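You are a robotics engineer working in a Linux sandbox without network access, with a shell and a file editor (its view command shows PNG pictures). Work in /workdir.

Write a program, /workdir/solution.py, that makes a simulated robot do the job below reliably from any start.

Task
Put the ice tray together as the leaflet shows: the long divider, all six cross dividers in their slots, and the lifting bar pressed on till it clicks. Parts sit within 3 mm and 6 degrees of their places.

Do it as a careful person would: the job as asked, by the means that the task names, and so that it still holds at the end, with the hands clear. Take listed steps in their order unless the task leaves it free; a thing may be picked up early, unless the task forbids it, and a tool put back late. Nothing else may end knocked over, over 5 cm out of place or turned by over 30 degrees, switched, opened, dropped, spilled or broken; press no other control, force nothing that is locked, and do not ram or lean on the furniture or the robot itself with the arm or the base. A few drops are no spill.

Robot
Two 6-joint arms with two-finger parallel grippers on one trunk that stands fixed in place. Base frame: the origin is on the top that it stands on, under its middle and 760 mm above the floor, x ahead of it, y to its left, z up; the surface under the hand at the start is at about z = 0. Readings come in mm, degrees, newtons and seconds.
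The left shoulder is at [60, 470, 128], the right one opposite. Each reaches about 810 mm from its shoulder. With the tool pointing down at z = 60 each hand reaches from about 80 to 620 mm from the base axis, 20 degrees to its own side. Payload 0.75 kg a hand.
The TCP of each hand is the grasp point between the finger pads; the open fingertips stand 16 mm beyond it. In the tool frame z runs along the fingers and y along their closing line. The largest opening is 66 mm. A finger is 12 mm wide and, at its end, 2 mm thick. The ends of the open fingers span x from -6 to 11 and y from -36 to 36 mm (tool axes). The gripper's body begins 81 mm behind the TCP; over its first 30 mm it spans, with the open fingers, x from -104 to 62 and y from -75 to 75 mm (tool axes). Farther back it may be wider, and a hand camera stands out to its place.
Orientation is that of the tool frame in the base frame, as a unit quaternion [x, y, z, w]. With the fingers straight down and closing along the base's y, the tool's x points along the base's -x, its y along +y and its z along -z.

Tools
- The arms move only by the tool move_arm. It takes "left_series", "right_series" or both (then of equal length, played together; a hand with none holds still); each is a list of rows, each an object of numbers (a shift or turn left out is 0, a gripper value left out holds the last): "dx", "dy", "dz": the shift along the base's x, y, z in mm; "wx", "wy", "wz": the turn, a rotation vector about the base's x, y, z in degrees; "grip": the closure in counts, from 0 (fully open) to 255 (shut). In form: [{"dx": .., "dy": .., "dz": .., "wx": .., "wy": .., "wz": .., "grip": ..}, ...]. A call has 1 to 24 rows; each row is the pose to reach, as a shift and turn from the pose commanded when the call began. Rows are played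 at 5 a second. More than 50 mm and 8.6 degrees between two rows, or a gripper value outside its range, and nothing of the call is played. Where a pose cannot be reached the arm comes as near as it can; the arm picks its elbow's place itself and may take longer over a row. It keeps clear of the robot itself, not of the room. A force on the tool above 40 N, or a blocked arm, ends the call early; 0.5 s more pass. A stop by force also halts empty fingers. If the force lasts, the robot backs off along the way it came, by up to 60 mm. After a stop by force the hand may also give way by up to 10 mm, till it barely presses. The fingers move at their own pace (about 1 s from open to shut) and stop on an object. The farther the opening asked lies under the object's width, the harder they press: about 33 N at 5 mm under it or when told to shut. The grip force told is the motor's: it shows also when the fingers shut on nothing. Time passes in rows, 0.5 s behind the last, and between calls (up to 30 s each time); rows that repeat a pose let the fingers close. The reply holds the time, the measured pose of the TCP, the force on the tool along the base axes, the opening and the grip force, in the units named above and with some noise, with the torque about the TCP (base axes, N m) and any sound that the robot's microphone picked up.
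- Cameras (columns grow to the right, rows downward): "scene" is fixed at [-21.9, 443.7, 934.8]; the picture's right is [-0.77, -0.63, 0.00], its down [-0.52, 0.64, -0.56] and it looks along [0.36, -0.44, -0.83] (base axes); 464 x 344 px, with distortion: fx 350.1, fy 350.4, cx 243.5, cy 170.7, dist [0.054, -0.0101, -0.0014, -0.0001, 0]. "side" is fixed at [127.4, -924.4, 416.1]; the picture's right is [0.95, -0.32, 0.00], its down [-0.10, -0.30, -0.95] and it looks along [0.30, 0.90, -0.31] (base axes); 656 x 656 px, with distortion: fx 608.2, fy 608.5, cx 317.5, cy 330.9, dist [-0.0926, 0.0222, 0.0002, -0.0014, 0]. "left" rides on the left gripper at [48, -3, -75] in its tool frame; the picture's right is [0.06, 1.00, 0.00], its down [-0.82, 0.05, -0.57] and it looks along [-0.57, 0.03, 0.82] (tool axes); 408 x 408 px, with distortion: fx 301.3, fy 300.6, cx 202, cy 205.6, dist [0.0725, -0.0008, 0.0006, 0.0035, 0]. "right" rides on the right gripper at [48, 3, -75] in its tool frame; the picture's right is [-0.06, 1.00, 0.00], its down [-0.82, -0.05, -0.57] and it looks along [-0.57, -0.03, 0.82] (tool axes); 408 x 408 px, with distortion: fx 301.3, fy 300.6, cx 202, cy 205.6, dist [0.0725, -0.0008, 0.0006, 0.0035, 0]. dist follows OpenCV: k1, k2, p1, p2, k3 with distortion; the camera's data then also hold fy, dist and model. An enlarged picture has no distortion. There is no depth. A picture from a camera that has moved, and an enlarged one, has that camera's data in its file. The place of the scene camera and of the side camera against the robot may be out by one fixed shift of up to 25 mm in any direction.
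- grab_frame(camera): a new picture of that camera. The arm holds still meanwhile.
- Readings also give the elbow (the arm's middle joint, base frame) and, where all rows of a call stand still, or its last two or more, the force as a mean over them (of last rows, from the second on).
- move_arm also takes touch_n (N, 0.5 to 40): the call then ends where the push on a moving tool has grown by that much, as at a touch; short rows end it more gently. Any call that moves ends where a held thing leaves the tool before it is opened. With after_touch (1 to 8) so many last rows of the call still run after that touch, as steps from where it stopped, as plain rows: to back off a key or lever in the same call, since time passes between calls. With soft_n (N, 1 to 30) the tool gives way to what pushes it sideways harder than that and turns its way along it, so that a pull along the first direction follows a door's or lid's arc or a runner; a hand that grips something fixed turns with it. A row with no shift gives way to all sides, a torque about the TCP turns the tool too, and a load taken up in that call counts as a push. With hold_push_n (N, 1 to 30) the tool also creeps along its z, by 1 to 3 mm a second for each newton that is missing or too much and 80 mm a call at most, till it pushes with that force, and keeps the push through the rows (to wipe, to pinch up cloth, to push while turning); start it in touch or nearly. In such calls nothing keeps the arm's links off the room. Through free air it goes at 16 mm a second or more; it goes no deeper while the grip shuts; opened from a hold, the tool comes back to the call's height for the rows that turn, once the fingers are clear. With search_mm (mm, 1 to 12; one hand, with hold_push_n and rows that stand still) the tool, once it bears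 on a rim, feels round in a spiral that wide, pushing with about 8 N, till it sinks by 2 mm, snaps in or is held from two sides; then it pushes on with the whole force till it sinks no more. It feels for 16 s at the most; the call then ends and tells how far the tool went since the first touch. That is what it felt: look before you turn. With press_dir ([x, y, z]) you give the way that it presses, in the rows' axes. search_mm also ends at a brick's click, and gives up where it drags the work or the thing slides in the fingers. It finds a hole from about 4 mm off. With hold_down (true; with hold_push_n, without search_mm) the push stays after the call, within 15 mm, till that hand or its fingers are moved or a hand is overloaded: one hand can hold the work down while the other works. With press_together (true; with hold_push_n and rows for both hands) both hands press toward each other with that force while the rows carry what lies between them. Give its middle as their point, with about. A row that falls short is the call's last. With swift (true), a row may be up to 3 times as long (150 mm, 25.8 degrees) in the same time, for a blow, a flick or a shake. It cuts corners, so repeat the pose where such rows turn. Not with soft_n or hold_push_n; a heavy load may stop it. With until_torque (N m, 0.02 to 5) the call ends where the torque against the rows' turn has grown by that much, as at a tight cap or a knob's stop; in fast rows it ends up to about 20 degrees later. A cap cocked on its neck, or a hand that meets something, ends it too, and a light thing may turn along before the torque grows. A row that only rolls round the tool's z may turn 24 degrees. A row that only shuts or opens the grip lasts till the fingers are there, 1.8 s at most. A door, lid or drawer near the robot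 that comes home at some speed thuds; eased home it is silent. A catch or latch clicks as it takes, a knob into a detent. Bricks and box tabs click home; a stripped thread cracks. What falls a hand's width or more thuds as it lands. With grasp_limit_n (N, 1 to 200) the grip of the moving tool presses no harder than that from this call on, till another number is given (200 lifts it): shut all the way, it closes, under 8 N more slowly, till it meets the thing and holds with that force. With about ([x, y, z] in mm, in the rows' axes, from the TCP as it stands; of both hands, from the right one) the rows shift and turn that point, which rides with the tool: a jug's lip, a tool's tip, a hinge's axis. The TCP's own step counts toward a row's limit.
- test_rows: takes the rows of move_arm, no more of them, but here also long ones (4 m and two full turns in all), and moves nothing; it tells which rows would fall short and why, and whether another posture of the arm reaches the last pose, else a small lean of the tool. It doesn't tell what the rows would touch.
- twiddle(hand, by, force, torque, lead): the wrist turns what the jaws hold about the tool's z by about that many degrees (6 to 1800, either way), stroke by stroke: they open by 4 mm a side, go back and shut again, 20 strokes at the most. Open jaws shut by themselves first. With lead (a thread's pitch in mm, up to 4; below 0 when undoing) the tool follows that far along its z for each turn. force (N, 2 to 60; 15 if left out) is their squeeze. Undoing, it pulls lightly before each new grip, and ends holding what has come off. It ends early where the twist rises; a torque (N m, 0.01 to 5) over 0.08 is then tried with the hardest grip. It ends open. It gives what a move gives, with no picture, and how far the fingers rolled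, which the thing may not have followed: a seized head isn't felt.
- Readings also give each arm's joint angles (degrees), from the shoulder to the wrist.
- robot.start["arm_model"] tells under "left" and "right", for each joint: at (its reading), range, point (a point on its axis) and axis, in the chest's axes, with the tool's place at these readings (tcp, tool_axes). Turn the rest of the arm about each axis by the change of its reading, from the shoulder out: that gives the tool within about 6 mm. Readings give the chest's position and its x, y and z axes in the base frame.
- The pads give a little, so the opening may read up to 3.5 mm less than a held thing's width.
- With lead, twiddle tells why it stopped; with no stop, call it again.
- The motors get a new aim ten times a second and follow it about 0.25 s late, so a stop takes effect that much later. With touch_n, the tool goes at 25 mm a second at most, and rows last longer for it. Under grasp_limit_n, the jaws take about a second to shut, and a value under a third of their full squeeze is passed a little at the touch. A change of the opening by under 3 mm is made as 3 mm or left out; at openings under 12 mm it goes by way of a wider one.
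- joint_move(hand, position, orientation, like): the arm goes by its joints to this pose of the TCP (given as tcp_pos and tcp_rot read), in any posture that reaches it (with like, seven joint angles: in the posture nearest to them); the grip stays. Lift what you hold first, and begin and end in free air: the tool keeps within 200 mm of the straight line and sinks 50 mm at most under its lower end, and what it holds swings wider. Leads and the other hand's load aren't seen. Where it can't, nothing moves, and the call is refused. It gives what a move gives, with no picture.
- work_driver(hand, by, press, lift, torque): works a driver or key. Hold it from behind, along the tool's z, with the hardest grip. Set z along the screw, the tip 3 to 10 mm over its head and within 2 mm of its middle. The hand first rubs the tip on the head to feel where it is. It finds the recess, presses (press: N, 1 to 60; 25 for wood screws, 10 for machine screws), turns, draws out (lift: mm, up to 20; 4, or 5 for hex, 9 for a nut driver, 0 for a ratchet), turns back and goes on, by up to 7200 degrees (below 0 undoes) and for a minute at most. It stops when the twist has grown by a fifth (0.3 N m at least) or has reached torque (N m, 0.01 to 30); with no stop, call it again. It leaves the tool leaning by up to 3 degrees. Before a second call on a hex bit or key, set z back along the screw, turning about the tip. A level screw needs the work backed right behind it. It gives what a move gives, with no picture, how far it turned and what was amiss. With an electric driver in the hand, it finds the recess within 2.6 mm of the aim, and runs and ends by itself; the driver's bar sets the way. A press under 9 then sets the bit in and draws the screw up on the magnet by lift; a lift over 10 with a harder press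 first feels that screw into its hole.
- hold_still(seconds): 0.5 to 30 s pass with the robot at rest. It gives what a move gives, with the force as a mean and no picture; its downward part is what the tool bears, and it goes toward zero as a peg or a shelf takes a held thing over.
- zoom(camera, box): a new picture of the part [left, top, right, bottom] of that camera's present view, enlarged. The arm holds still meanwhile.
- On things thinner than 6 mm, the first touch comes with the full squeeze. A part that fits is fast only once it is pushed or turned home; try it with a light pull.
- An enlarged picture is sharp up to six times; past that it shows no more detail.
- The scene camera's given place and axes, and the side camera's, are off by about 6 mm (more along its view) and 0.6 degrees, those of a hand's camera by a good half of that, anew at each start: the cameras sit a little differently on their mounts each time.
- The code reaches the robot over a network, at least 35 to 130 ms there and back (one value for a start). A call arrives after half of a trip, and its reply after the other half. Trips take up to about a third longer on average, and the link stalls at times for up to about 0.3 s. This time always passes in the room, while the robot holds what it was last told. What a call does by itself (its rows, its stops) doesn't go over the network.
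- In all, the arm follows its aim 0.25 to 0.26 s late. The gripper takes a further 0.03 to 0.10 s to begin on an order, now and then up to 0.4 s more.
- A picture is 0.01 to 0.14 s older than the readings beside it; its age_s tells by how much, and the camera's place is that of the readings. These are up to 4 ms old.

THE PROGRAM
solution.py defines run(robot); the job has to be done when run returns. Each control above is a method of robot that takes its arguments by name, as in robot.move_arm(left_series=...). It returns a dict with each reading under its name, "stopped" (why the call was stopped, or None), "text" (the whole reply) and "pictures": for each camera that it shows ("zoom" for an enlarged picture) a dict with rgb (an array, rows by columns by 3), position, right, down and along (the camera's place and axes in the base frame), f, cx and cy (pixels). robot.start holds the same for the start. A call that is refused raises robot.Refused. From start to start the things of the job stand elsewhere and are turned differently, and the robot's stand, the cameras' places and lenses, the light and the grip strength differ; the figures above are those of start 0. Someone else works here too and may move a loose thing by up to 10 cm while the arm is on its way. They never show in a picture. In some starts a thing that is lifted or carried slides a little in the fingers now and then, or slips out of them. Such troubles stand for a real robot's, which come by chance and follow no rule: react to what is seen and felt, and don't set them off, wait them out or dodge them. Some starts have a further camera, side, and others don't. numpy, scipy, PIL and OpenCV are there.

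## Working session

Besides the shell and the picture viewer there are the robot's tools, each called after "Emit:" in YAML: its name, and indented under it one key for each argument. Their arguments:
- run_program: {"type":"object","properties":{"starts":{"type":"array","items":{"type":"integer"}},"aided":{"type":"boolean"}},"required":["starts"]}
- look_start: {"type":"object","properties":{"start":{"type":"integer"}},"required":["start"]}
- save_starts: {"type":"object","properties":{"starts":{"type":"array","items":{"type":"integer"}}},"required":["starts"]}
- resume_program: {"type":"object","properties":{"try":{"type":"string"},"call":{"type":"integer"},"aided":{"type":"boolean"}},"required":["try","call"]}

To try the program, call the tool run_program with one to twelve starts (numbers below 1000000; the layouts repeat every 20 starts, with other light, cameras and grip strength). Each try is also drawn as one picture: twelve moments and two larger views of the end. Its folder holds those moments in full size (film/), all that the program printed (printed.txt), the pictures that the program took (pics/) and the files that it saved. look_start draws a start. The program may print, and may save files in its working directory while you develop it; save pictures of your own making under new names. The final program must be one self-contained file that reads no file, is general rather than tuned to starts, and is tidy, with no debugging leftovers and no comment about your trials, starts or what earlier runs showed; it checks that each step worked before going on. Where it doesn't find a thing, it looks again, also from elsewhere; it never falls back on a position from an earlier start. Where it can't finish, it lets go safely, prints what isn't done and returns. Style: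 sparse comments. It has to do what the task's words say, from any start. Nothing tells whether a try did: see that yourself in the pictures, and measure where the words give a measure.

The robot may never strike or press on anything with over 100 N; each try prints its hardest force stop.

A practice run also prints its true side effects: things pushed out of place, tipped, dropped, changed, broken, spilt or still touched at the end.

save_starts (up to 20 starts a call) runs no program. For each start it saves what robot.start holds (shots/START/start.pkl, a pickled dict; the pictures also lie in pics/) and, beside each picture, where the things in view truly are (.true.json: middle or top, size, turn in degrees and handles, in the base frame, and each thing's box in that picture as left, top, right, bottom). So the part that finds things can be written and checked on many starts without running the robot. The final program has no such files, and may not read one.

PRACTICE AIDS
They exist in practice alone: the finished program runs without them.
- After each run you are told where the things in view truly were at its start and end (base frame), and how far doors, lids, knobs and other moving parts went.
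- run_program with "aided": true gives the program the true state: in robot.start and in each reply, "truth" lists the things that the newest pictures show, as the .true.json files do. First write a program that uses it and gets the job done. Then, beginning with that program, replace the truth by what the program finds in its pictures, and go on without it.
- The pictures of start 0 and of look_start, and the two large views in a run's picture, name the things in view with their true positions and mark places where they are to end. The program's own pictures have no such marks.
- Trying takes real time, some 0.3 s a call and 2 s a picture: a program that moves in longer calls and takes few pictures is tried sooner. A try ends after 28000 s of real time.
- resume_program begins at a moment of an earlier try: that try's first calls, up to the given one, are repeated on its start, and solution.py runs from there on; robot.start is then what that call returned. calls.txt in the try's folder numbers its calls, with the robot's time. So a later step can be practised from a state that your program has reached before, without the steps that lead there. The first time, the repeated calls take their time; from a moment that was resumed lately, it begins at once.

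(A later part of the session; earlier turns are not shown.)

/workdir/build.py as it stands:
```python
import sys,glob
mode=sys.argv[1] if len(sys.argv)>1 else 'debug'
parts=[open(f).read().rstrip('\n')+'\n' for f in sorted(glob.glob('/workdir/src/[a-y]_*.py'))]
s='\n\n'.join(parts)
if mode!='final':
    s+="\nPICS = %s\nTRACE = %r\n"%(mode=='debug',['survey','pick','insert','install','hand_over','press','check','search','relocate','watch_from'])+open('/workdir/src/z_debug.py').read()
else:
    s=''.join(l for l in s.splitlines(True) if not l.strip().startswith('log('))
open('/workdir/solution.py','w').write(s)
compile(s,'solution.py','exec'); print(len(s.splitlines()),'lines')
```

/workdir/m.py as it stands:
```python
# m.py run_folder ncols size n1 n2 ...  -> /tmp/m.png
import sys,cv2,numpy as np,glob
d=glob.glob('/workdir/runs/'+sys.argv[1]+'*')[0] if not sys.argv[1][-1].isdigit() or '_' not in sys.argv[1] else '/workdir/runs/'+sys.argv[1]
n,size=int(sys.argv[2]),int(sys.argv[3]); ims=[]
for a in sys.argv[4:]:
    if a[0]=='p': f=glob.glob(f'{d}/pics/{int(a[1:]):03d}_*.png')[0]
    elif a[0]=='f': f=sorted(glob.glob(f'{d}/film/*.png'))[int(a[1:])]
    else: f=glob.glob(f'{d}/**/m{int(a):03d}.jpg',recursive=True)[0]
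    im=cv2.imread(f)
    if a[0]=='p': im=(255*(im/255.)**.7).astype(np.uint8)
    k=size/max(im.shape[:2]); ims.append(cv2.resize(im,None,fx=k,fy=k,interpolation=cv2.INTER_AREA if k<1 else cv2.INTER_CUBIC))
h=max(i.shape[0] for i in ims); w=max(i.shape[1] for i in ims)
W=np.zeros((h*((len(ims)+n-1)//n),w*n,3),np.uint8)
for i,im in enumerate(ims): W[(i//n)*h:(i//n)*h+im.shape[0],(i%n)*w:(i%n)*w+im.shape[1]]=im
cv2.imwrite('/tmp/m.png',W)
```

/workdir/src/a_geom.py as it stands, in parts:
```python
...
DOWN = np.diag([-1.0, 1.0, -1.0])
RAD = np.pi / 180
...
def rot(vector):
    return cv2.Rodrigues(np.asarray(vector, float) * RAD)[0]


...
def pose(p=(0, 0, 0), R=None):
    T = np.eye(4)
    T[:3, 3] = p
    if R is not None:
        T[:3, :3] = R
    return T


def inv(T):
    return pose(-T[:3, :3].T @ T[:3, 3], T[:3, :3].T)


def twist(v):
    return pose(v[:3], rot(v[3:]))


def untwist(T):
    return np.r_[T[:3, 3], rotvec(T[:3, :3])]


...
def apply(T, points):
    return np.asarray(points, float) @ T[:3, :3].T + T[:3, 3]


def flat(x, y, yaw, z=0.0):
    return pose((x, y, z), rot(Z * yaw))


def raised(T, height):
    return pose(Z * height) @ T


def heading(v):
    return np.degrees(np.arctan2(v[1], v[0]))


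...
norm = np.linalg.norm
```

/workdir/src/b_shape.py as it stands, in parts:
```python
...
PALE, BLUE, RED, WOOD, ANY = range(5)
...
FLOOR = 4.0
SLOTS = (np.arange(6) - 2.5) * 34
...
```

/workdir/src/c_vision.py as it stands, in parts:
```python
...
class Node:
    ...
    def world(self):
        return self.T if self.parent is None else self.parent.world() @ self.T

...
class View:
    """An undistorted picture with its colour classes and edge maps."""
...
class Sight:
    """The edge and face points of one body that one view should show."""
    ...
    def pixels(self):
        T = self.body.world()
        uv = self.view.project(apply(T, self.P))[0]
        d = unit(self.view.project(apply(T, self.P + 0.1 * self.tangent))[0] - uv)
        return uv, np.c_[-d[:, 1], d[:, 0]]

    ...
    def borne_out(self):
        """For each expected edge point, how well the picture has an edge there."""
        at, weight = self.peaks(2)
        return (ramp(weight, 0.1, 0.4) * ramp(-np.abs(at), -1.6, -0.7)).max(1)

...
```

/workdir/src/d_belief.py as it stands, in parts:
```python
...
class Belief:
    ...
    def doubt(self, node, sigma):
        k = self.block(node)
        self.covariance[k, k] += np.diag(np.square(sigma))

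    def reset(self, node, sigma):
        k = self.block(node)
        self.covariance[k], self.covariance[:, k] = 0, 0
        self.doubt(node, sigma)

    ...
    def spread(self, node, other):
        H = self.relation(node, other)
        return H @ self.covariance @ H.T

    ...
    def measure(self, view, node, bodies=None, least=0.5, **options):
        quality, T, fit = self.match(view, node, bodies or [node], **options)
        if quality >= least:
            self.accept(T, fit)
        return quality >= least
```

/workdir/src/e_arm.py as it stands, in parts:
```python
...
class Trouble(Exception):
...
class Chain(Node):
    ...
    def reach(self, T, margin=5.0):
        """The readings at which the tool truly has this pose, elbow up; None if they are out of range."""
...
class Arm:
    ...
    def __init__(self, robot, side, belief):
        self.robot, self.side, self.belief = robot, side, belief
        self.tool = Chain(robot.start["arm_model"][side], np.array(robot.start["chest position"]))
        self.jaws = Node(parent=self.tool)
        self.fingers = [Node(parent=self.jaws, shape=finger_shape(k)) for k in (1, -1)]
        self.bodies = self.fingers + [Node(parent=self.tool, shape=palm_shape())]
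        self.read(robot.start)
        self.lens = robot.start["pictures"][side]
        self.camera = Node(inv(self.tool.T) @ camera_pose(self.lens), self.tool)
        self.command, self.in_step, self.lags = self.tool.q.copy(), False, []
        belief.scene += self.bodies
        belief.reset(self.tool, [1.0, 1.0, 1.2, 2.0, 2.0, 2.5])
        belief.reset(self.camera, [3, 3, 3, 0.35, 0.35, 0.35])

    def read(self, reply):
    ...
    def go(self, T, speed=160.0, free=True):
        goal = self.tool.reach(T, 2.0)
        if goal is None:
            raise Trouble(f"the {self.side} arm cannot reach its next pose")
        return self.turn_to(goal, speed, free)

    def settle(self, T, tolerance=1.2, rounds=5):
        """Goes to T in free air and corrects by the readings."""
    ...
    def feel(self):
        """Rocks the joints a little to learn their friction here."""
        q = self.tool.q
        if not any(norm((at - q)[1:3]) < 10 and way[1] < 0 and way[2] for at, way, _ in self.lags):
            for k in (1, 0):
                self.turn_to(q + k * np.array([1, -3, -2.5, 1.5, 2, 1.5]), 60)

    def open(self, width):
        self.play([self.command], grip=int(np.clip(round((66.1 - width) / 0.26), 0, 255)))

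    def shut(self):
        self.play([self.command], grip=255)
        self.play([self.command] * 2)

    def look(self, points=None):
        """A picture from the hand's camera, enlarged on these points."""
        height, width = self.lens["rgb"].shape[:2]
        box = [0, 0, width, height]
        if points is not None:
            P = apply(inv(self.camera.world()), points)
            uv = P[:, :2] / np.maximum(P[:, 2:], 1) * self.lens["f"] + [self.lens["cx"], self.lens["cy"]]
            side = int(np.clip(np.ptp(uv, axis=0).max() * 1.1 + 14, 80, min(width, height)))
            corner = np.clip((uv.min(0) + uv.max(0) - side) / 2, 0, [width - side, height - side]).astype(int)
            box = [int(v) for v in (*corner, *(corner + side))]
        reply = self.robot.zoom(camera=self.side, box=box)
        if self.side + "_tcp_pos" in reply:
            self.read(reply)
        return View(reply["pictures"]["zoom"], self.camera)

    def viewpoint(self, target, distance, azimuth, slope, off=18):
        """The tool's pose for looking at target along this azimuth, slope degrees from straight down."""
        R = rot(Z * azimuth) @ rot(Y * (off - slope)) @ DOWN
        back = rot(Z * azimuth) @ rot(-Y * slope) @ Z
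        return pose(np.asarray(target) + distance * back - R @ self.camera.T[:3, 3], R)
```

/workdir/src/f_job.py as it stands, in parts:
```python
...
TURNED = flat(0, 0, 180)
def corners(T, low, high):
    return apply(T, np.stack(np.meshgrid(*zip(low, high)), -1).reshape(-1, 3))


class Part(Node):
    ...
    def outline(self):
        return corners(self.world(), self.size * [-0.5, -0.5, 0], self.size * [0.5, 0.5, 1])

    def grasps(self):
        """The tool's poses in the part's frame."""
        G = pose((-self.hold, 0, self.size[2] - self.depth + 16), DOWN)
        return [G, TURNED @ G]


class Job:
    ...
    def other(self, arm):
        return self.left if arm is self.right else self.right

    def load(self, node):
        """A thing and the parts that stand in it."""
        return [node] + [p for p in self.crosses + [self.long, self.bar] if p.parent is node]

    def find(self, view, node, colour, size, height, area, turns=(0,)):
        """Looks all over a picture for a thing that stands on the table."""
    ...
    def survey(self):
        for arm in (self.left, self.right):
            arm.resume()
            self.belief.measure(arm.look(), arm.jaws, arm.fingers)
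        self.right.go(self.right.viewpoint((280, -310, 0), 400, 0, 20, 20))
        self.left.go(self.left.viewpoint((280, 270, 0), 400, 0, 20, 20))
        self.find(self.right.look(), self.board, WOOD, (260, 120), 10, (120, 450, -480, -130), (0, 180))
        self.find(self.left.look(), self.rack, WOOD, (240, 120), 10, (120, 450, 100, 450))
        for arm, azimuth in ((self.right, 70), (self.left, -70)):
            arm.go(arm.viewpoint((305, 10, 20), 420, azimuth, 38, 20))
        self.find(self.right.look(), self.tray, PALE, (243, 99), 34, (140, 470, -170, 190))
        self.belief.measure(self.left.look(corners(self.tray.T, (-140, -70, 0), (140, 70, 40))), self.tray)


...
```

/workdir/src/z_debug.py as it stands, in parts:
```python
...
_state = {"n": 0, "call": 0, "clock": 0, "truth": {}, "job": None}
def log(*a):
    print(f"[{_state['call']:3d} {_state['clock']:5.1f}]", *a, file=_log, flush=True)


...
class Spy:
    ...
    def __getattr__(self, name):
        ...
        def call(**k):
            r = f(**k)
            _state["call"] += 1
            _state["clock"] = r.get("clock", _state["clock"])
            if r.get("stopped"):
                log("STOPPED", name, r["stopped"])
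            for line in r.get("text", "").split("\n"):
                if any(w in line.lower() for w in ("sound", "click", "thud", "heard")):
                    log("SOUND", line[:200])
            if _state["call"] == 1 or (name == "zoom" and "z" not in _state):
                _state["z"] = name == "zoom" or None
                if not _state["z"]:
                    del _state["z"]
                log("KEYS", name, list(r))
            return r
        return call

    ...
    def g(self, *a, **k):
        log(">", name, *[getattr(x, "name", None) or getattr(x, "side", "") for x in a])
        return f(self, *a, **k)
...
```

View /tmp/m.png

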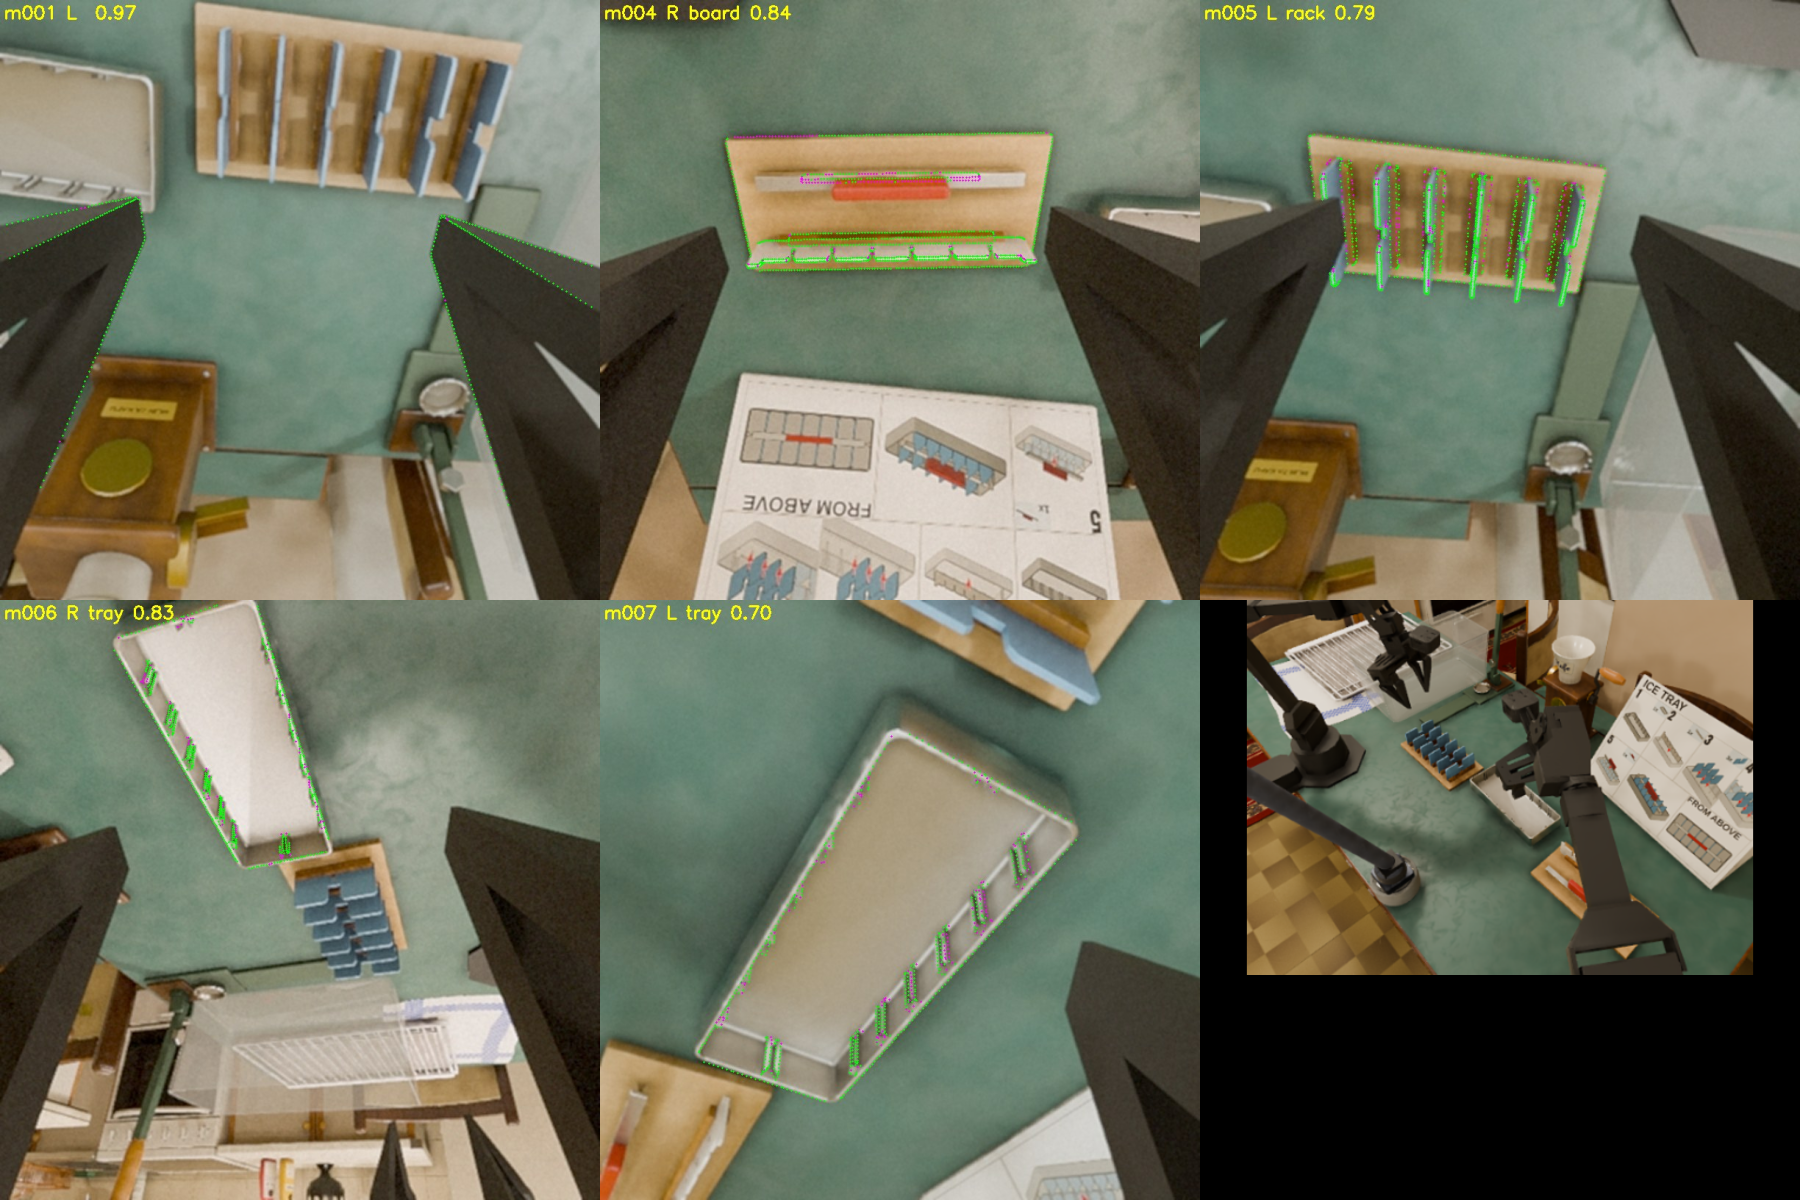

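```bash
cd /workdir; sed -i 's/belief.reset(self.tool, \[1.0, 1.0, 1.2, 2.0, 2.0, 2.5\])/belief.reset(self.tool, [1.3, 1.0, 1.3, 2.5, 2.5, 3.0])/' src/e_arm.py
python3 - <<'E'
s=open('src/e_arm.py').read()
s=s.replace('''        reply = self.robot.zoom(camera=self.side, box=box)
        if self.side + "_tcp_pos" in reply:
            self.read(reply)
        return View(reply["pictures"]["zoom"], self.camera)
''','''        return View(self.robot.zoom(camera=self.side, box=box)["pictures"]["zoom"], self.camera)
''')
open('src/e_arm.py','w').write(s)
s=open('src/f_job.py').read()
a=s.index("        for arm, azimuth in ((self.right, 70)")
s=s[:a]+'''        self.right.go(self.right.viewpoint((305, 10, 20), 450, 70, 38, 26))
        self.find(self.right.look(), self.tray, PALE, (243, 99), 34, (140, 470, -170, 190))
        self.watch_from(self.left)
        self.see_tray(self.left.look(self.tray_outline()))

    def tray_outline(self):
        return corners(self.tray.world(), (-130, -55, 0), (130, 55, 55))

    def see_tray(self, view):
        return self.belief.measure(view, self.tray, self.load(self.tray))

    def watch_from(self, arm):
        """Sets a hand where its camera sees the tray askew, clear of the other hand."""
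        T, sign = self.tray.world(), 1 if arm is self.right else -1
        azimuths = sorted(sign * np.arange(45, 101, 5),
                          key=lambda a: abs(a - 70 * sign) / 200 - abs(np.sin(2 * RAD * (a - heading(T[:3, 0])))))
        for azimuth in azimuths:
            place = arm.viewpoint(apply(T, (0, 0, 35)), 390, azimuth, 53, 21)
            if arm.tool.reach(place) is not None:
                return arm.go(place)
        raise Trouble("no place to watch the tray from")

    def pick(self, arm, part):
        belief, holder = self.belief, part.parent
        reachable = [(G, arm.tool.reach(raised(part.world() @ G, 40))) for G in part.grasps()]
        G = min((g for g in reachable if g[1] is not None), key=lambda g: abs(g[1][5]))[0]
        belief.reset(part, [1.5, 0.3, 0.2, 1.5, 0.1, 0.3])
        arm.open(part.opening)
        arm.go(raised(part.world() @ G, 90))
        arm.feel()
        belief.doubt(holder, [1, 1, 0, 0, 0, 0.5])
        belief.measure(arm.look(), holder, self.load(holder))
        for height in (part.depth + 12, part.depth + 5):
            arm.settle(raised(part.world() @ G, height))
            view = arm.look()
            belief.measure(view, holder, self.load(holder))
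            belief.measure(view, part)
        arm.settle(raised(part.world() @ G, part.depth + 3))
        arm.go(part.world() @ G, 60)
        log("at grasp", untwist(inv(part.world() @ G) @ arm.tool.T))
        arm.shut()
        held = untwist(G @ inv(arm.tool.T) @ part.world())
        log("held", held, arm.gap)
        part.parent, part.T = arm.tool, inv(G) @ twist(held * [1, 0, 1, 0, 1, 0])
        belief.reset(part, [1.5, 0.3, 1.5, 0.4, 1.0, 0.3])
        arm.go(raised(arm.tool.T, 25), 50, free=False)
        arm.go(raised(arm.tool.T, 65))
        belief.measure(arm.look(), part)

    def aim(self, part, height=0.0):
        """The tool's pose that holds the part this high over its place."""
        return raised(self.tray.world() @ part.place, height) @ inv(part.T)

    def watch(self, arm, part):
        self.belief.doubt(self.tray, [0.5, 0.5, 0, 0, 0, 0.2])
        view = self.other(arm).look(np.vstack([self.tray_outline(), part.outline()]))
        self.see_tray(view)
        self.belief.measure(view, part)
        view = arm.look()
        self.see_tray(view)
        self.belief.measure(view, part)
        error = untwist(inv(self.tray.world() @ part.place) @ part.world())
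        log("error", error, np.sqrt(np.diag(self.belief.spread(part, self.tray))))
        return error

    def insert(self, arm, part, entry):
        options = []
        for part.place in (part.place, part.place @ TURNED):
            q = arm.tool.reach(self.aim(part, 40))
            options += [] if q is None else [(abs(q[5] - arm.tool.q[5]) + abs(q[5]), part.place)]
        part.place = min(options, key=lambda o: o[0])[1]
        arm.go(self.aim(part, 85))
        arm.feel()
        arm.settle(self.aim(part, entry + 22))
        self.watch(arm, part)
        for _ in range(3):
            arm.settle(self.aim(part, entry + 6), 0.8)
            error = self.watch(arm, part)
            if norm(error[:2]) < 1.2 and norm(error[3:]) < 1:
                break
        for height in (entry - 12, -2):
            arm.go(self.aim(part, height), 40, free=False)
            log("down", untwist(inv(self.tray.world() @ part.place) @ part.world()), arm.force)
        self.watch(arm, part)
        arm.open(part.size[1] + 14)
        part.parent, part.T = self.tray, part.place
        arm.go(raised(arm.tool.T, 30), 60, free=False)
        arm.go(raised(arm.tool.T, 60))
        self.belief.reset(part, [0.5, 0.5, 2, 1, 1, 0.3])
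        view = self.other(arm).look(self.tray_outline())
        self.see_tray(view)
        self.belief.measure(view, part)
        log("seated", untwist(inv(part.place) @ part.T))


def run(robot):
    job = Job(robot)
    job.survey()
    job.pick(job.right, job.long)
    job.insert(job.right, job.long, 32)
    job.watch_from(job.right)
    near = np.sign(apply(inv(job.tray.world()), job.right.tool.T[:3, 3])[0])
    crosses = sorted(job.crosses, key=lambda c: c.world()[1, 3])
    for cross, x in zip(crosses[:2], -near * SLOTS):
        cross.place = flat(x, 0, 90, FLOOR)
        job.pick(job.left, cross)
        job.insert(job.left, cross, 34)
'''
open('src/f_job.py','w').write(s)
s=open('src/z_debug.py').read()
a=s.index('            if _state["call"] == 1 or'); b=s.index("            return r\n")
open('src/z_debug.py','w').write(s[:a]+s[b:])
E
python3 build.py
```

```text
1128 lines
```

Emit:
run_program:
  starts: [0]

```text
start 0: the program ran to its end; ended at 114 s after 87 calls; force stops 0; side effects: ice cross5 is still touched; picture: runs/012_start0/film.png
truly, at the start (base frame, mm): ice tray middle [314.0, 22.0, 18.0], turned -86.0 degrees; long divider middle [334.0, -292.0, 31.0], turned -92.0 degrees; cross divider middle [308.0, 405.0, 34.0], turned 0.0 degrees; cross divider middle [308.0, 367.0, 34.0], turned 0.0 degrees; cross divider middle [308.0, 329.0, 34.0], turned 0.0 degrees; cross divider middle [308.0, 291.0, 34.0], turned 0.0 degrees; cross divider middle [308.0, 253.0, 34.0], turned 0.0 degrees; cross divider middle [308.0, 215.0, 34.0], turned 0.0 degrees; lifting bar middle [274.0, -290.0, 34.0], turned -92.0 degrees; divider rack middle [308.0, 310.0, 11.0], turned -90.0 degrees; crisper box middle [475.0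, 606.0, 86.0], turned -90.0 degrees; nutcracker lever middle [667.0, 462.0, 200.0], turned to 100.0 degrees (shut 0.0, open 100.0); coffee mill crank middle [650.0, 36.0, 237.0], turned to 0.0 degrees (shut 0.0, open 360.0); drying board middle [304.0, -291.0, 11.0], turned -92.0 degrees; nutcracker middle [527.0, 462.0, 29.0], turned -90.0 degrees
truly, at the end (base frame, mm): ice tray middle [315.0, 20.0, 18.0], turned -86.0 degrees; long divider middle [315.0, 20.0, 25.0], turned -86.0 degrees; cross divider middle [308.0, 405.0, 34.0], turned 0.0 degrees; cross divider middle [308.0, 367.0, 34.0], turned 0.0 degrees; cross divider middle [308.0, 329.0, 34.0], turned 0.0 degrees; cross divider middle [308.0, 291.0, 34.0], turned 0.0 degrees; cross divider middle [308.0, 253.0, 34.0], turned 0.0 degrees; cross divider middle [309.0, 216.0, 126.0], turned 0.0 degrees; lifting bar middle [274.0, -290.0, 34.0], turned -92.0 degrees; divider rack middle [308.0, 310.0, 11.0], turned -90.0 degrees; drying board middle [304.0, -291.0, 11.0], turned -92.0 degrees; nutcracker middle [527.0, 462.0, 29.0], turned -90.0 degrees; coffee mill crank middle [650.0, 36.0, 237.0], turned to 0.0 degrees (shut 0.0, open 360.0); crisper box middle [475.0, 606.0, 86.0], turned -90.0 degrees
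truly, parts that move: nutcracker lever turns from 0 (shut) to 100 (open) degrees: 100 at the start, 100 to 100 on the way, 100 at the end; coffee mill crank turns from 0 (shut) to 360 (open) degrees: 0 at the start, 0 to 0 on the way, 0 at the end
Traceback (most recent call last):
  File "solution.py", line 1119, in run
    _run(Spy(robot))
    ~~~~^^^^^^^^^^^^
  File "solution.py", line 1017, in run
    job.insert(job.left, cross, 34)
    ~~~~~~~~~~^^^^^^^^^^^^^^^^^^^^^
  File "solution.py", line 1107, in g
    return f(self, *a, **k)
  File "solution.py", line 981, in insert
    part.place = min(options, key=lambda o: o[0])[1]
                 ~~~^^^^^^^^^^^^^^^^^^^^^^^^^^^^^
ValueError: min() iterable argument is empty
```

```bash
cd /workdir; cat runs/012_start*/log.txt | cut -c1-200
```

```text
[  0   0.0] > survey
[  2   0.9] m001 L jaws     q=0.98 d=[ 1.2  1.2  4.2 -0.1  0.3 -0.5] s=[3.  3.  3.  0.4 0.4 0.3] t=0.2
[  4   2.0] m002 R jaws     q=0.94 d=[ 1.4  0.2  5.7  0.1  0.3 -0.4] s=[3.  3.  3.  0.4 0.4 0.4] t=0.2
[  7   8.3] m003 R board    q=0.50 d=[ 1.3 -2.9 -8.   2.5 -1.3 -0.6] s=[25.4 24.1 10.8  2.6  2.8  4.5] t=0.6
[  7   8.3] m004 R board    q=0.81 d=[ 1.8  1.1 -3.3 -3.7  2.  -0.2] s=[25.4 24.1 10.8  2.6  2.8  4.5] t=0.2
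[  8   8.3] m005 L rack     q=0.79 d=[ 2.8  0.2  4.8 -2.1 -0.1  0.4] s=[26.7 23.5 11.   2.6  2.9  4.5] t=1.6
[ 10  14.7] m006 R tray     q=0.89 d=[-4.6  6.2  8.4 -0.9  0.4 -0.3] s=[ 9.5 11.5  4.1  0.6  0.5  3.6] t=0.3
[ 10  14.7] > watch_from left
[ 12  18.3] m007 L tray     q=0.87 d=[ -3.3 -14.7  -0.4  -0.5   0.6   0.6] s=[7.2 9.3 3.5 0.9 0.9 1.9] t=0.5
[ 12  18.3] > pick right long divider
[ 17  25.4] m008 R board    q=0.82 d=[-5.  -2.9 -2.6 -1.5  0.3 -0.5] s=[3.9 3.3 2.1 0.4 0.4 0.7] t=0.6
[ 23  32.3] m009 R board    q=0.80 d=[-0.2  0.1 -0.6 -0.3 -0.1  0. ] s=[0.9 0.9 0.9 0.2 0.2 0.2] t=0.6
[ 23  32.3] m010 R long div q=0.82 d=[ 1.4  0.   1.4  0.1 -0.4 -0. ] s=[1.5 0.3 0.4 1.5 0.1 0.3] t=0.2
[ 25  34.3] m011 R board    q=0.80 d=[-0.9  0.2 -0.5 -0.2 -0.  -0. ] s=[0.3 0.3 0.4 0.1 0.1 0.1] t=1.0
[ 25  34.3] m012 R long div q=0.80 d=[ 0.3 -0.   0.6 -0.1 -0.2 -0.1] s=[0.3 0.2 0.3 0.1 0.1 0.1] t=0.2
[ 27  38.1] at grasp [-0.3  0.1  0.6 -0.2 -0.2 -0.1]
[ 29  40.3] held [ 0.1  0.6  1.5  0.3 -0.  -0.1] 1.9
[ 32  43.1] m013 R long div q=0.67 d=[-0.1 -0.3 -1.2 -0.6  0.3 -0. ] s=[1.5 0.3 1.5 0.4 1.  0.3] t=0.6
[ 32  43.1] > insert right long divider 
[ 39  54.5] m014 L tray     q=0.76 d=[ 1.  -0.7 -2.3  0.1 -0.7  0.6] s=[0.7 0.7 0.6 0.1 0.1 0.2] t=0.9
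[ 39  54.5] m015 L long div q=0.84 d=[ 6.  -2.7 -2.3  0.2 -0.1  0.3] s=[2.8 3.9 3.5 0.4 0.6 0.6] t=0.4
[ 40  54.5] m016 R tray     q=0.89 d=[-1.  -0.7 -1.5  0.2  0.  -0.2] s=[1.  0.7 0.9 0.2 0.2 0.2] t=0.3
[ 40  54.5] m017 R long div q=0.73 d=[-0.2  0.  -0.3 -0.   0.2  0.1] s=[0.2 0.1 0.3 0.1 0.1 0.1] t=0.6
[ 40  54.5] error [ 6.7 -3.8 52.8  0.1 -0.2  0.2] [0.2 0.2 0.2 0.2 0.1 0.1]
[ 46  62.2] m018 L tray     q=0.94 d=[ 0.1 -0.3 -1.3  0.  -0.5  0.2] s=[0.6 0.6 0.4 0.1 0.1 0.2] t=0.5
[ 46  62.2] m019 L long div q=0.89 d=[ 0.9  0.7 -1.1  0.1  0.   0. ] s=[0.6 0.7 0.8 0.2 0.2 0.1] t=0.3
[ 47  62.2] m020 R tray     q=0.90 d=[-0.1 -0.3 -0.3  0.1  0.  -0.2] s=[0.5 0.4 0.5 0.1 0.1 0.1] t=0.4
[ 47  62.2] m021 R long div q=0.76 d=[-0.2 -0.  -0.5  0.   0.2  0.1] s=[0.2 0.1 0.2 0.1 0.1 0.1] t=0.6
[ 47  62.2] error [-0.4  1.2 41.   0.1  0.1  0.1] [0.2 0.2 0.2 0.1 0.1 0.1]
[ 53  69.4] m022 L tray     q=0.93 d=[-0.2 -0.3 -1.2  0.1 -0.4  0.2] s=[0.6 0.6 0.3 0.1 0.1 0.2] t=0.5
[ 53  69.4] m023 L long div q=0.81 d=[-0.1  0.3 -5.5  0.1  0.  -0.2] s=[0.5 0.6 0.7 0.1 0.1 0.1] t=0.3
[ 54  69.4] m024 R tray     q=0.79 d=[-1.7  1.2 -5.8  0.3  0.5  0. ] s=[0.5 0.4 0.4 0.1 0.1 0.1] t=0.8
[ 54  69.4] m025 R long div q=0.76 d=[ 0.5  0.1 -0.1  0.4  0.2 -0. ] s=[0.1 0.1 0.2 0.1 0.1 0.1] t=0.5
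[ 54  69.4] error [-1.  -0.8 36.5  0.   0.1  0.2] [0.2 0.2 0.2 0.1 0.1 0.1]
[ 60  76.9] m026 L tray     q=0.95 d=[ 0.  -1.  -0.9  0.2 -0.4  0. ] s=[0.6 0.6 0.3 0.1 0.1 0.2] t=0.5
[ 60  76.9] m027 L long div q=0.87 d=[ 1.5  1.1 -3.4 -0.  -0.1 -0.2] s=[0.5 0.6 0.7 0.1 0.1 0.1] t=0.3
[ 61  76.9] m028 R tray     q=0.86 d=[ 0.5  0.9 -3.6 -0.   0.1  0. ] s=[0.5 0.4 0.4 0.1 0.1 0.1] t=0.4
[ 61  76.9] m029 R long div q=0.76 d=[ 0.4  0.1 -0.3  0.2  0.1 -0. ] s=[0.1 0.1 0.2 0.1 0.1 0. ] t=0.6
[ 61  76.9] error [ 0.6  0.2 37.9  0.1  0.   0.1] [0.2 0.1 0.2 0.1 0.1 0.1]
[ 62  80.4] down [ 0.7 -0.2 22.5  0.1 -0.1  0. ] [-0.1  2.8  4.8]
[ 63  82.4] down [ 0.9 -0.   1.6  0.  -0.1  0.1] [0.4 0.5 3.6]
[ 64  82.4] m030 L tray     q=0.81 d=[-2.4 -1.6 -1.1 -0.2  0.4 -0.5] s=[0.6 0.6 0.2 0.1 0.1 0.2] t=0.4
[ 64  82.4] m031 L long div q=0.80 d=[ 0.7  1.4 -1.6  0.5  0.2  0. ] s=[0.6 0.6 0.7 0.1 0.1 0.1] t=0.3
[ 65  82.4] m032 R tray     q=0.83 d=[-0.2 -0.  -2.3 -0.1  0.1  0.3] s=[0.5 0.4 0.5 0.1 0.1 0.1] t=0.4
[ 65  82.4] m033 R long div q=0.82 d=[ 0.9  0.1  1.3  0.5  0.1 -0.1] s=[0.1 0.1 0.1 0.1 0.1 0. ] t=0.3
[ 65  82.4] error [-0.7 -0.1  1.9  0.2  0.1  0.3] [0.2 0.1 0.2 0.1 0.1 0.1]
[ 69  88.0] m034 L tray     q=0.85 d=[-0.9 -1.  -1.1  0.1 -0.1 -0.1] s=[0.2 0.2 0.2 0.1 0.  0.1] t=0.5
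[ 69  88.0] m035 L long div q=0.91 d=[ 0.2  0.6 -0.7 -0.2  0.4  0.3] s=[0.5 0.5 2.  1.  1.  0.3] t=0.3
[ 69  88.0] seated [-0.1  0.3 -0.4 -0.3  0.4  0.2]
[ 69  88.0] > watch_from right
[ 70  92.1] > pick left cross divider
[ 75  98.8] m036 L rack     q=0.88 d=[-0.1 -4.   4.6 -0.1  1.4  0.3] s=[3.1 2.9 1.8 0.3 0.4 0.7] t=0.9
[ 78 103.1] m037 L rack     q=0.83 d=[ 0.4 -0.2  0.5  0.4 -0.1 -0.1] s=[0.8 0.7 0.7 0.2 0.2 0.2] t=0.7
[ 78 103.1] m038 L cross di q=0.49 d=[ 0.5  0.1  1.  -0.1 -0.2  0.1] s=[1.5 0.4 0.4 1.5 0.1 0.3] t=0.4
[ 80 105.6] m039 L rack     q=0.80 d=[-0.2  0.2  0.1  0.   0.1  0. ] s=[0.4 0.3 0.4 0.1 0.1 0.1] t=0.7
[ 80 105.6] m040 L cross di q=0.51 d=[ 0.4  0.2  0.7  0.2 -0.2 -0. ] s=[1.5 0.4 0.4 1.5 0.1 0.3] t=0.5
[ 82 109.4] at grasp [ 0.3  0.1  0.6  0.2  0.1 -0. ]
[ 84 111.6] held [-0.7  0.   1.  -0.2  0.2 -0. ] 2.3
[ 87 114.3] m041 L cross di q=0.91 d=[ 0.2  0.2  0.1  0.4 -0.2  0.1] s=[1.5 0.3 1.5 0.4 1.  0.3] t=0.4
[ 87 114.3] > insert left cross divider 
[ 87 114.3] Traceback (most recent call last):
  File "solution.py", line 1119, in run
    _run(Spy(robot))
    ~~~~^^^^^^^^^^^^
  File "solution.py", line 1017, in run
    job.insert(job.left, cross, 34)
    ~~~~~~~~~~^^^^^^^^^^^^^^^^^^^^^
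  File "solution.py", line 1107, in g
    return f(self, *a, **k)
  File "solution.py", line 981, in insert
    part.place = min(options, key=lambda o: o[0])[1]
                 ~~~^^^^^^^^^^^^^^^^^^^^^^^^^^^^^
ValueError: min() iterable argument is empty

[ 87 114.3] tray [308.1  19.   -0.1] 93.6
[ 87 114.3] rack [304.4 307.1   0.3] 89.2
[ 87 114.3] board [ 303.5 -291.1   -0.2] -93.3
[ 87 114.3] left offsets [-0.4  0.2 -0.2  1.7  1.3 -1.1]
[ 87 114.3] right offsets [ 2.8  0.1  0.9 -5.2 -1.9 -0.6]
[ 87 114.3] cpu 26.173917488
```

```bash
cd /workdir; cat > dev.py <<'E'
import json,glob,time,pickle
def log(*a): pass
for _f in sorted(glob.glob('/workdir/src/[a-y]_*.py')): exec(compile(open(_f).read(),_f,'exec'))
np.set_printoptions(precision=1,suppress=True,linewidth=200)
class Fake:
    def __init__(s,n): s.start=pickle.load(open(f'/workdir/shots/{n}/start.pkl','rb'))
def things(n):
    out={}
    for f in glob.glob(f'/workdir/shots/{n}/pics/*.true.json'):
        for t in json.load(open(f))['things']:
            out.setdefault(t['name'],{})[tuple(t['centre'])]=t
    return {k:list(v.values()) for k,v in out.items()}
def loadpic(f):
    p=json.load(open(f[:-4]+'.json')); p['rgb']=cv2.imread(f)[...,::-1].copy(); return p
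def draw(view,bodies,scene=(),k=2,gamma=0.7):
    im=(255*(view.rgb[...,::-1]/255.)**gamma).astype(np.uint8)
    im=cv2.resize(im,None,fx=k,fy=k,interpolation=cv2.INTER_CUBIC)
    for b in bodies:
        s=Sight(view,b,scene,900)
        if len(s.P)<1: continue
        for p,o in zip(s.pixels()[0],s.borne_out()>.5): cv2.circle(im,tuple(((p+.5)*k-.5).round().astype(int)),1,(0,255,0) if o else (255,0,255),-1)
    return im
def grid(ims,n,f='/tmp/m.png'):
    h=max(i.shape[0] for i in ims); w=max(i.shape[1] for i in ims)
    W=np.zeros((h*((len(ims)+n-1)//n),w*n,3),np.uint8)
    for i,im in enumerate(ims): W[(i//n)*h:(i//n)*h+im.shape[0],(i%n)*w:(i%n)*w+im.shape[1]]=im
    cv2.imwrite(f,W)
E
cat > /tmp/r.py <<'E'
exec(open('/workdir/dev.py').read())
job=Job(Fake(0))
def need(arm,T,hold,top,depth,h):
    for tilt in range(0,61,5):
        for turn in (0,180):
          for sg in (1,-1):
            for wing in (1,-1):
                G=flat(0,0,turn)@pose((wing*hold,0,top-depth),rot(Y*sg*tilt)@DOWN)@pose((-3.2,0,-16))
                if all(arm.tool.reach(raised(T@G,z),6) is not None for z in (0,h)): return tilt
    return -1
for n in range(20):
    t=things(n)['ice tray'][0]; T=flat(*t['centre'][:2],t['yaw'])
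    if T[1,0]<0: T=T@TURNED
    print(n,t['centre'][:2],t['yaw'],'L',[need(job.left,T@flat(x,0,90,4),19,47.7,22,70) for x in SLOTS],'R',[need(job.right,T@flat(x,0,90,4),19,47.7,22,70) for x in SLOTS],
      'long R',need(job.right,T@flat(0,0,0,4),0,34,17,60),'bar R',need(job.right,T@flat(0,0,0,32),0,36,17,50),'bar L',need(job.left,T@flat(0,0,0,32),0,36,17,50))
E
python3 /tmp/r.py
```

```text
0 [314.0, 22.0] -86.0 L [10, 0, 0, 0, 0, 0] R [0, 0, 0, 0, 10, 30] long R 0 bar R 0 bar L 0
1 [270.0, -20.0] -97.0 L [15, 0, 0, 0, 0, 0] R [0, 0, 0, 0, 0, 0] long R 0 bar R 0 bar L 0
2 [309.0, -7.0] -106.0 L [10, 0, 0, 0, 0, 0] R [0, 0, 0, 0, 0, -1] long R 0 bar R 0 bar L 0
3 [341.0, -41.0] 3.0 L [0, 0, 0, 0, 5, 10] R [0, 0, 0, 0, 0, 0] long R 0 bar R 0 bar L 5
4 [331.0, -7.0] -59.0 L [-1, -1, 0, 0, 0, 0] R [0, 0, 0, 0, 0, 0] long R 0 bar R 0 bar L 0
5 [339.0, -9.0] -135.0 L [0, 0, 0, 0, 0, 0] R [0, 0, 0, 0, 15, -1] long R 0 bar R 0 bar L 0
6 [342.0, 77.0] 161.0 L [0, 0, 0, 0, 0, 0] R [10, 10, 10, 10, 5, 5] long R -1 bar R -1 bar L 0
7 [341.0, -30.0] -37.0 L [-1, 35, 5, 0, 0, 0] R [0, 0, 0, 0, 0, 0] long R 0 bar R 0 bar L 0
8 [338.0, -49.0] 149.0 L [-1, 30, 10, 0, 0, 0] R [0, 0, 0, 0, 0, 0] long R 0 bar R 0 bar L 5
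9 [258.0, -20.0] -90.0 L [25, 0, 0, 0, 0, 0] R [0, 0, 0, 0, 0, 0] long R 0 bar R 0 bar L 0
10 [350.0, -46.0] -25.0 L [45, 25, 10, 0, 0, 0] R [0, 0, 0, 0, 0, 0] long R 0 bar R 0 bar L 5
11 [327.0, 18.0] -23.0 L [5, 0, 0, 0, 0, 0] R [0, 0, 0, 0, 0, 0] long R 0 bar R 0 bar L 0
12 [320.0, -33.0] 71.0 L [20, 5, 0, 0, 0, 0] R [0, 0, 0, 0, 0, 30] long R 0 bar R 0 bar L 0
13 [333.0, -20.0] -11.0 L [15, 5, 0, 0, 0, 0] R [0, 0, 0, 0, 0, 0] long R 0 bar R 0 bar L 0
14 [334.0, 9.0] 157.0 L [15, 0, 0, 0, 0, 0] R [0, 0, 0, 0, 0, 0] long R 0 bar R 0 bar L 0
15 [333.0, -2.0] -25.0 L [20, 5, 0, 0, 0, 0] R [0, 0, 0, 0, 0, 0] long R 0 bar R 0 bar L 0
16 [337.0, -15.0] 173.0 L [10, 0, 0, 0, 0, 0] R [0, 0, 0, 0, 0, 0] long R 0 bar R 0 bar L 0
17 [341.0, -11.0] 87.0 L [30, 10, 0, 0, 0, 0] R [0, 0, 0, 0, 0, 25] long R 0 bar R 0 bar L 0
18 [316.0, 0.0] -90.0 L [20, 0, 0, 0, 0, 0] R [0, 0, 0, 0, 0, 20] long R 0 bar R 0 bar L 0
19 [291.0, -47.0] 17.0 L [0, 0, 0, 0, 0, 0] R [0, 0, 0, 0, 0, 0] long R 0 bar R 0 bar L 0
```

```bash
cd /workdir; python3 m.py 012_start0 3 640 19 23 27 21 25 33
```

```text
(no output)
```

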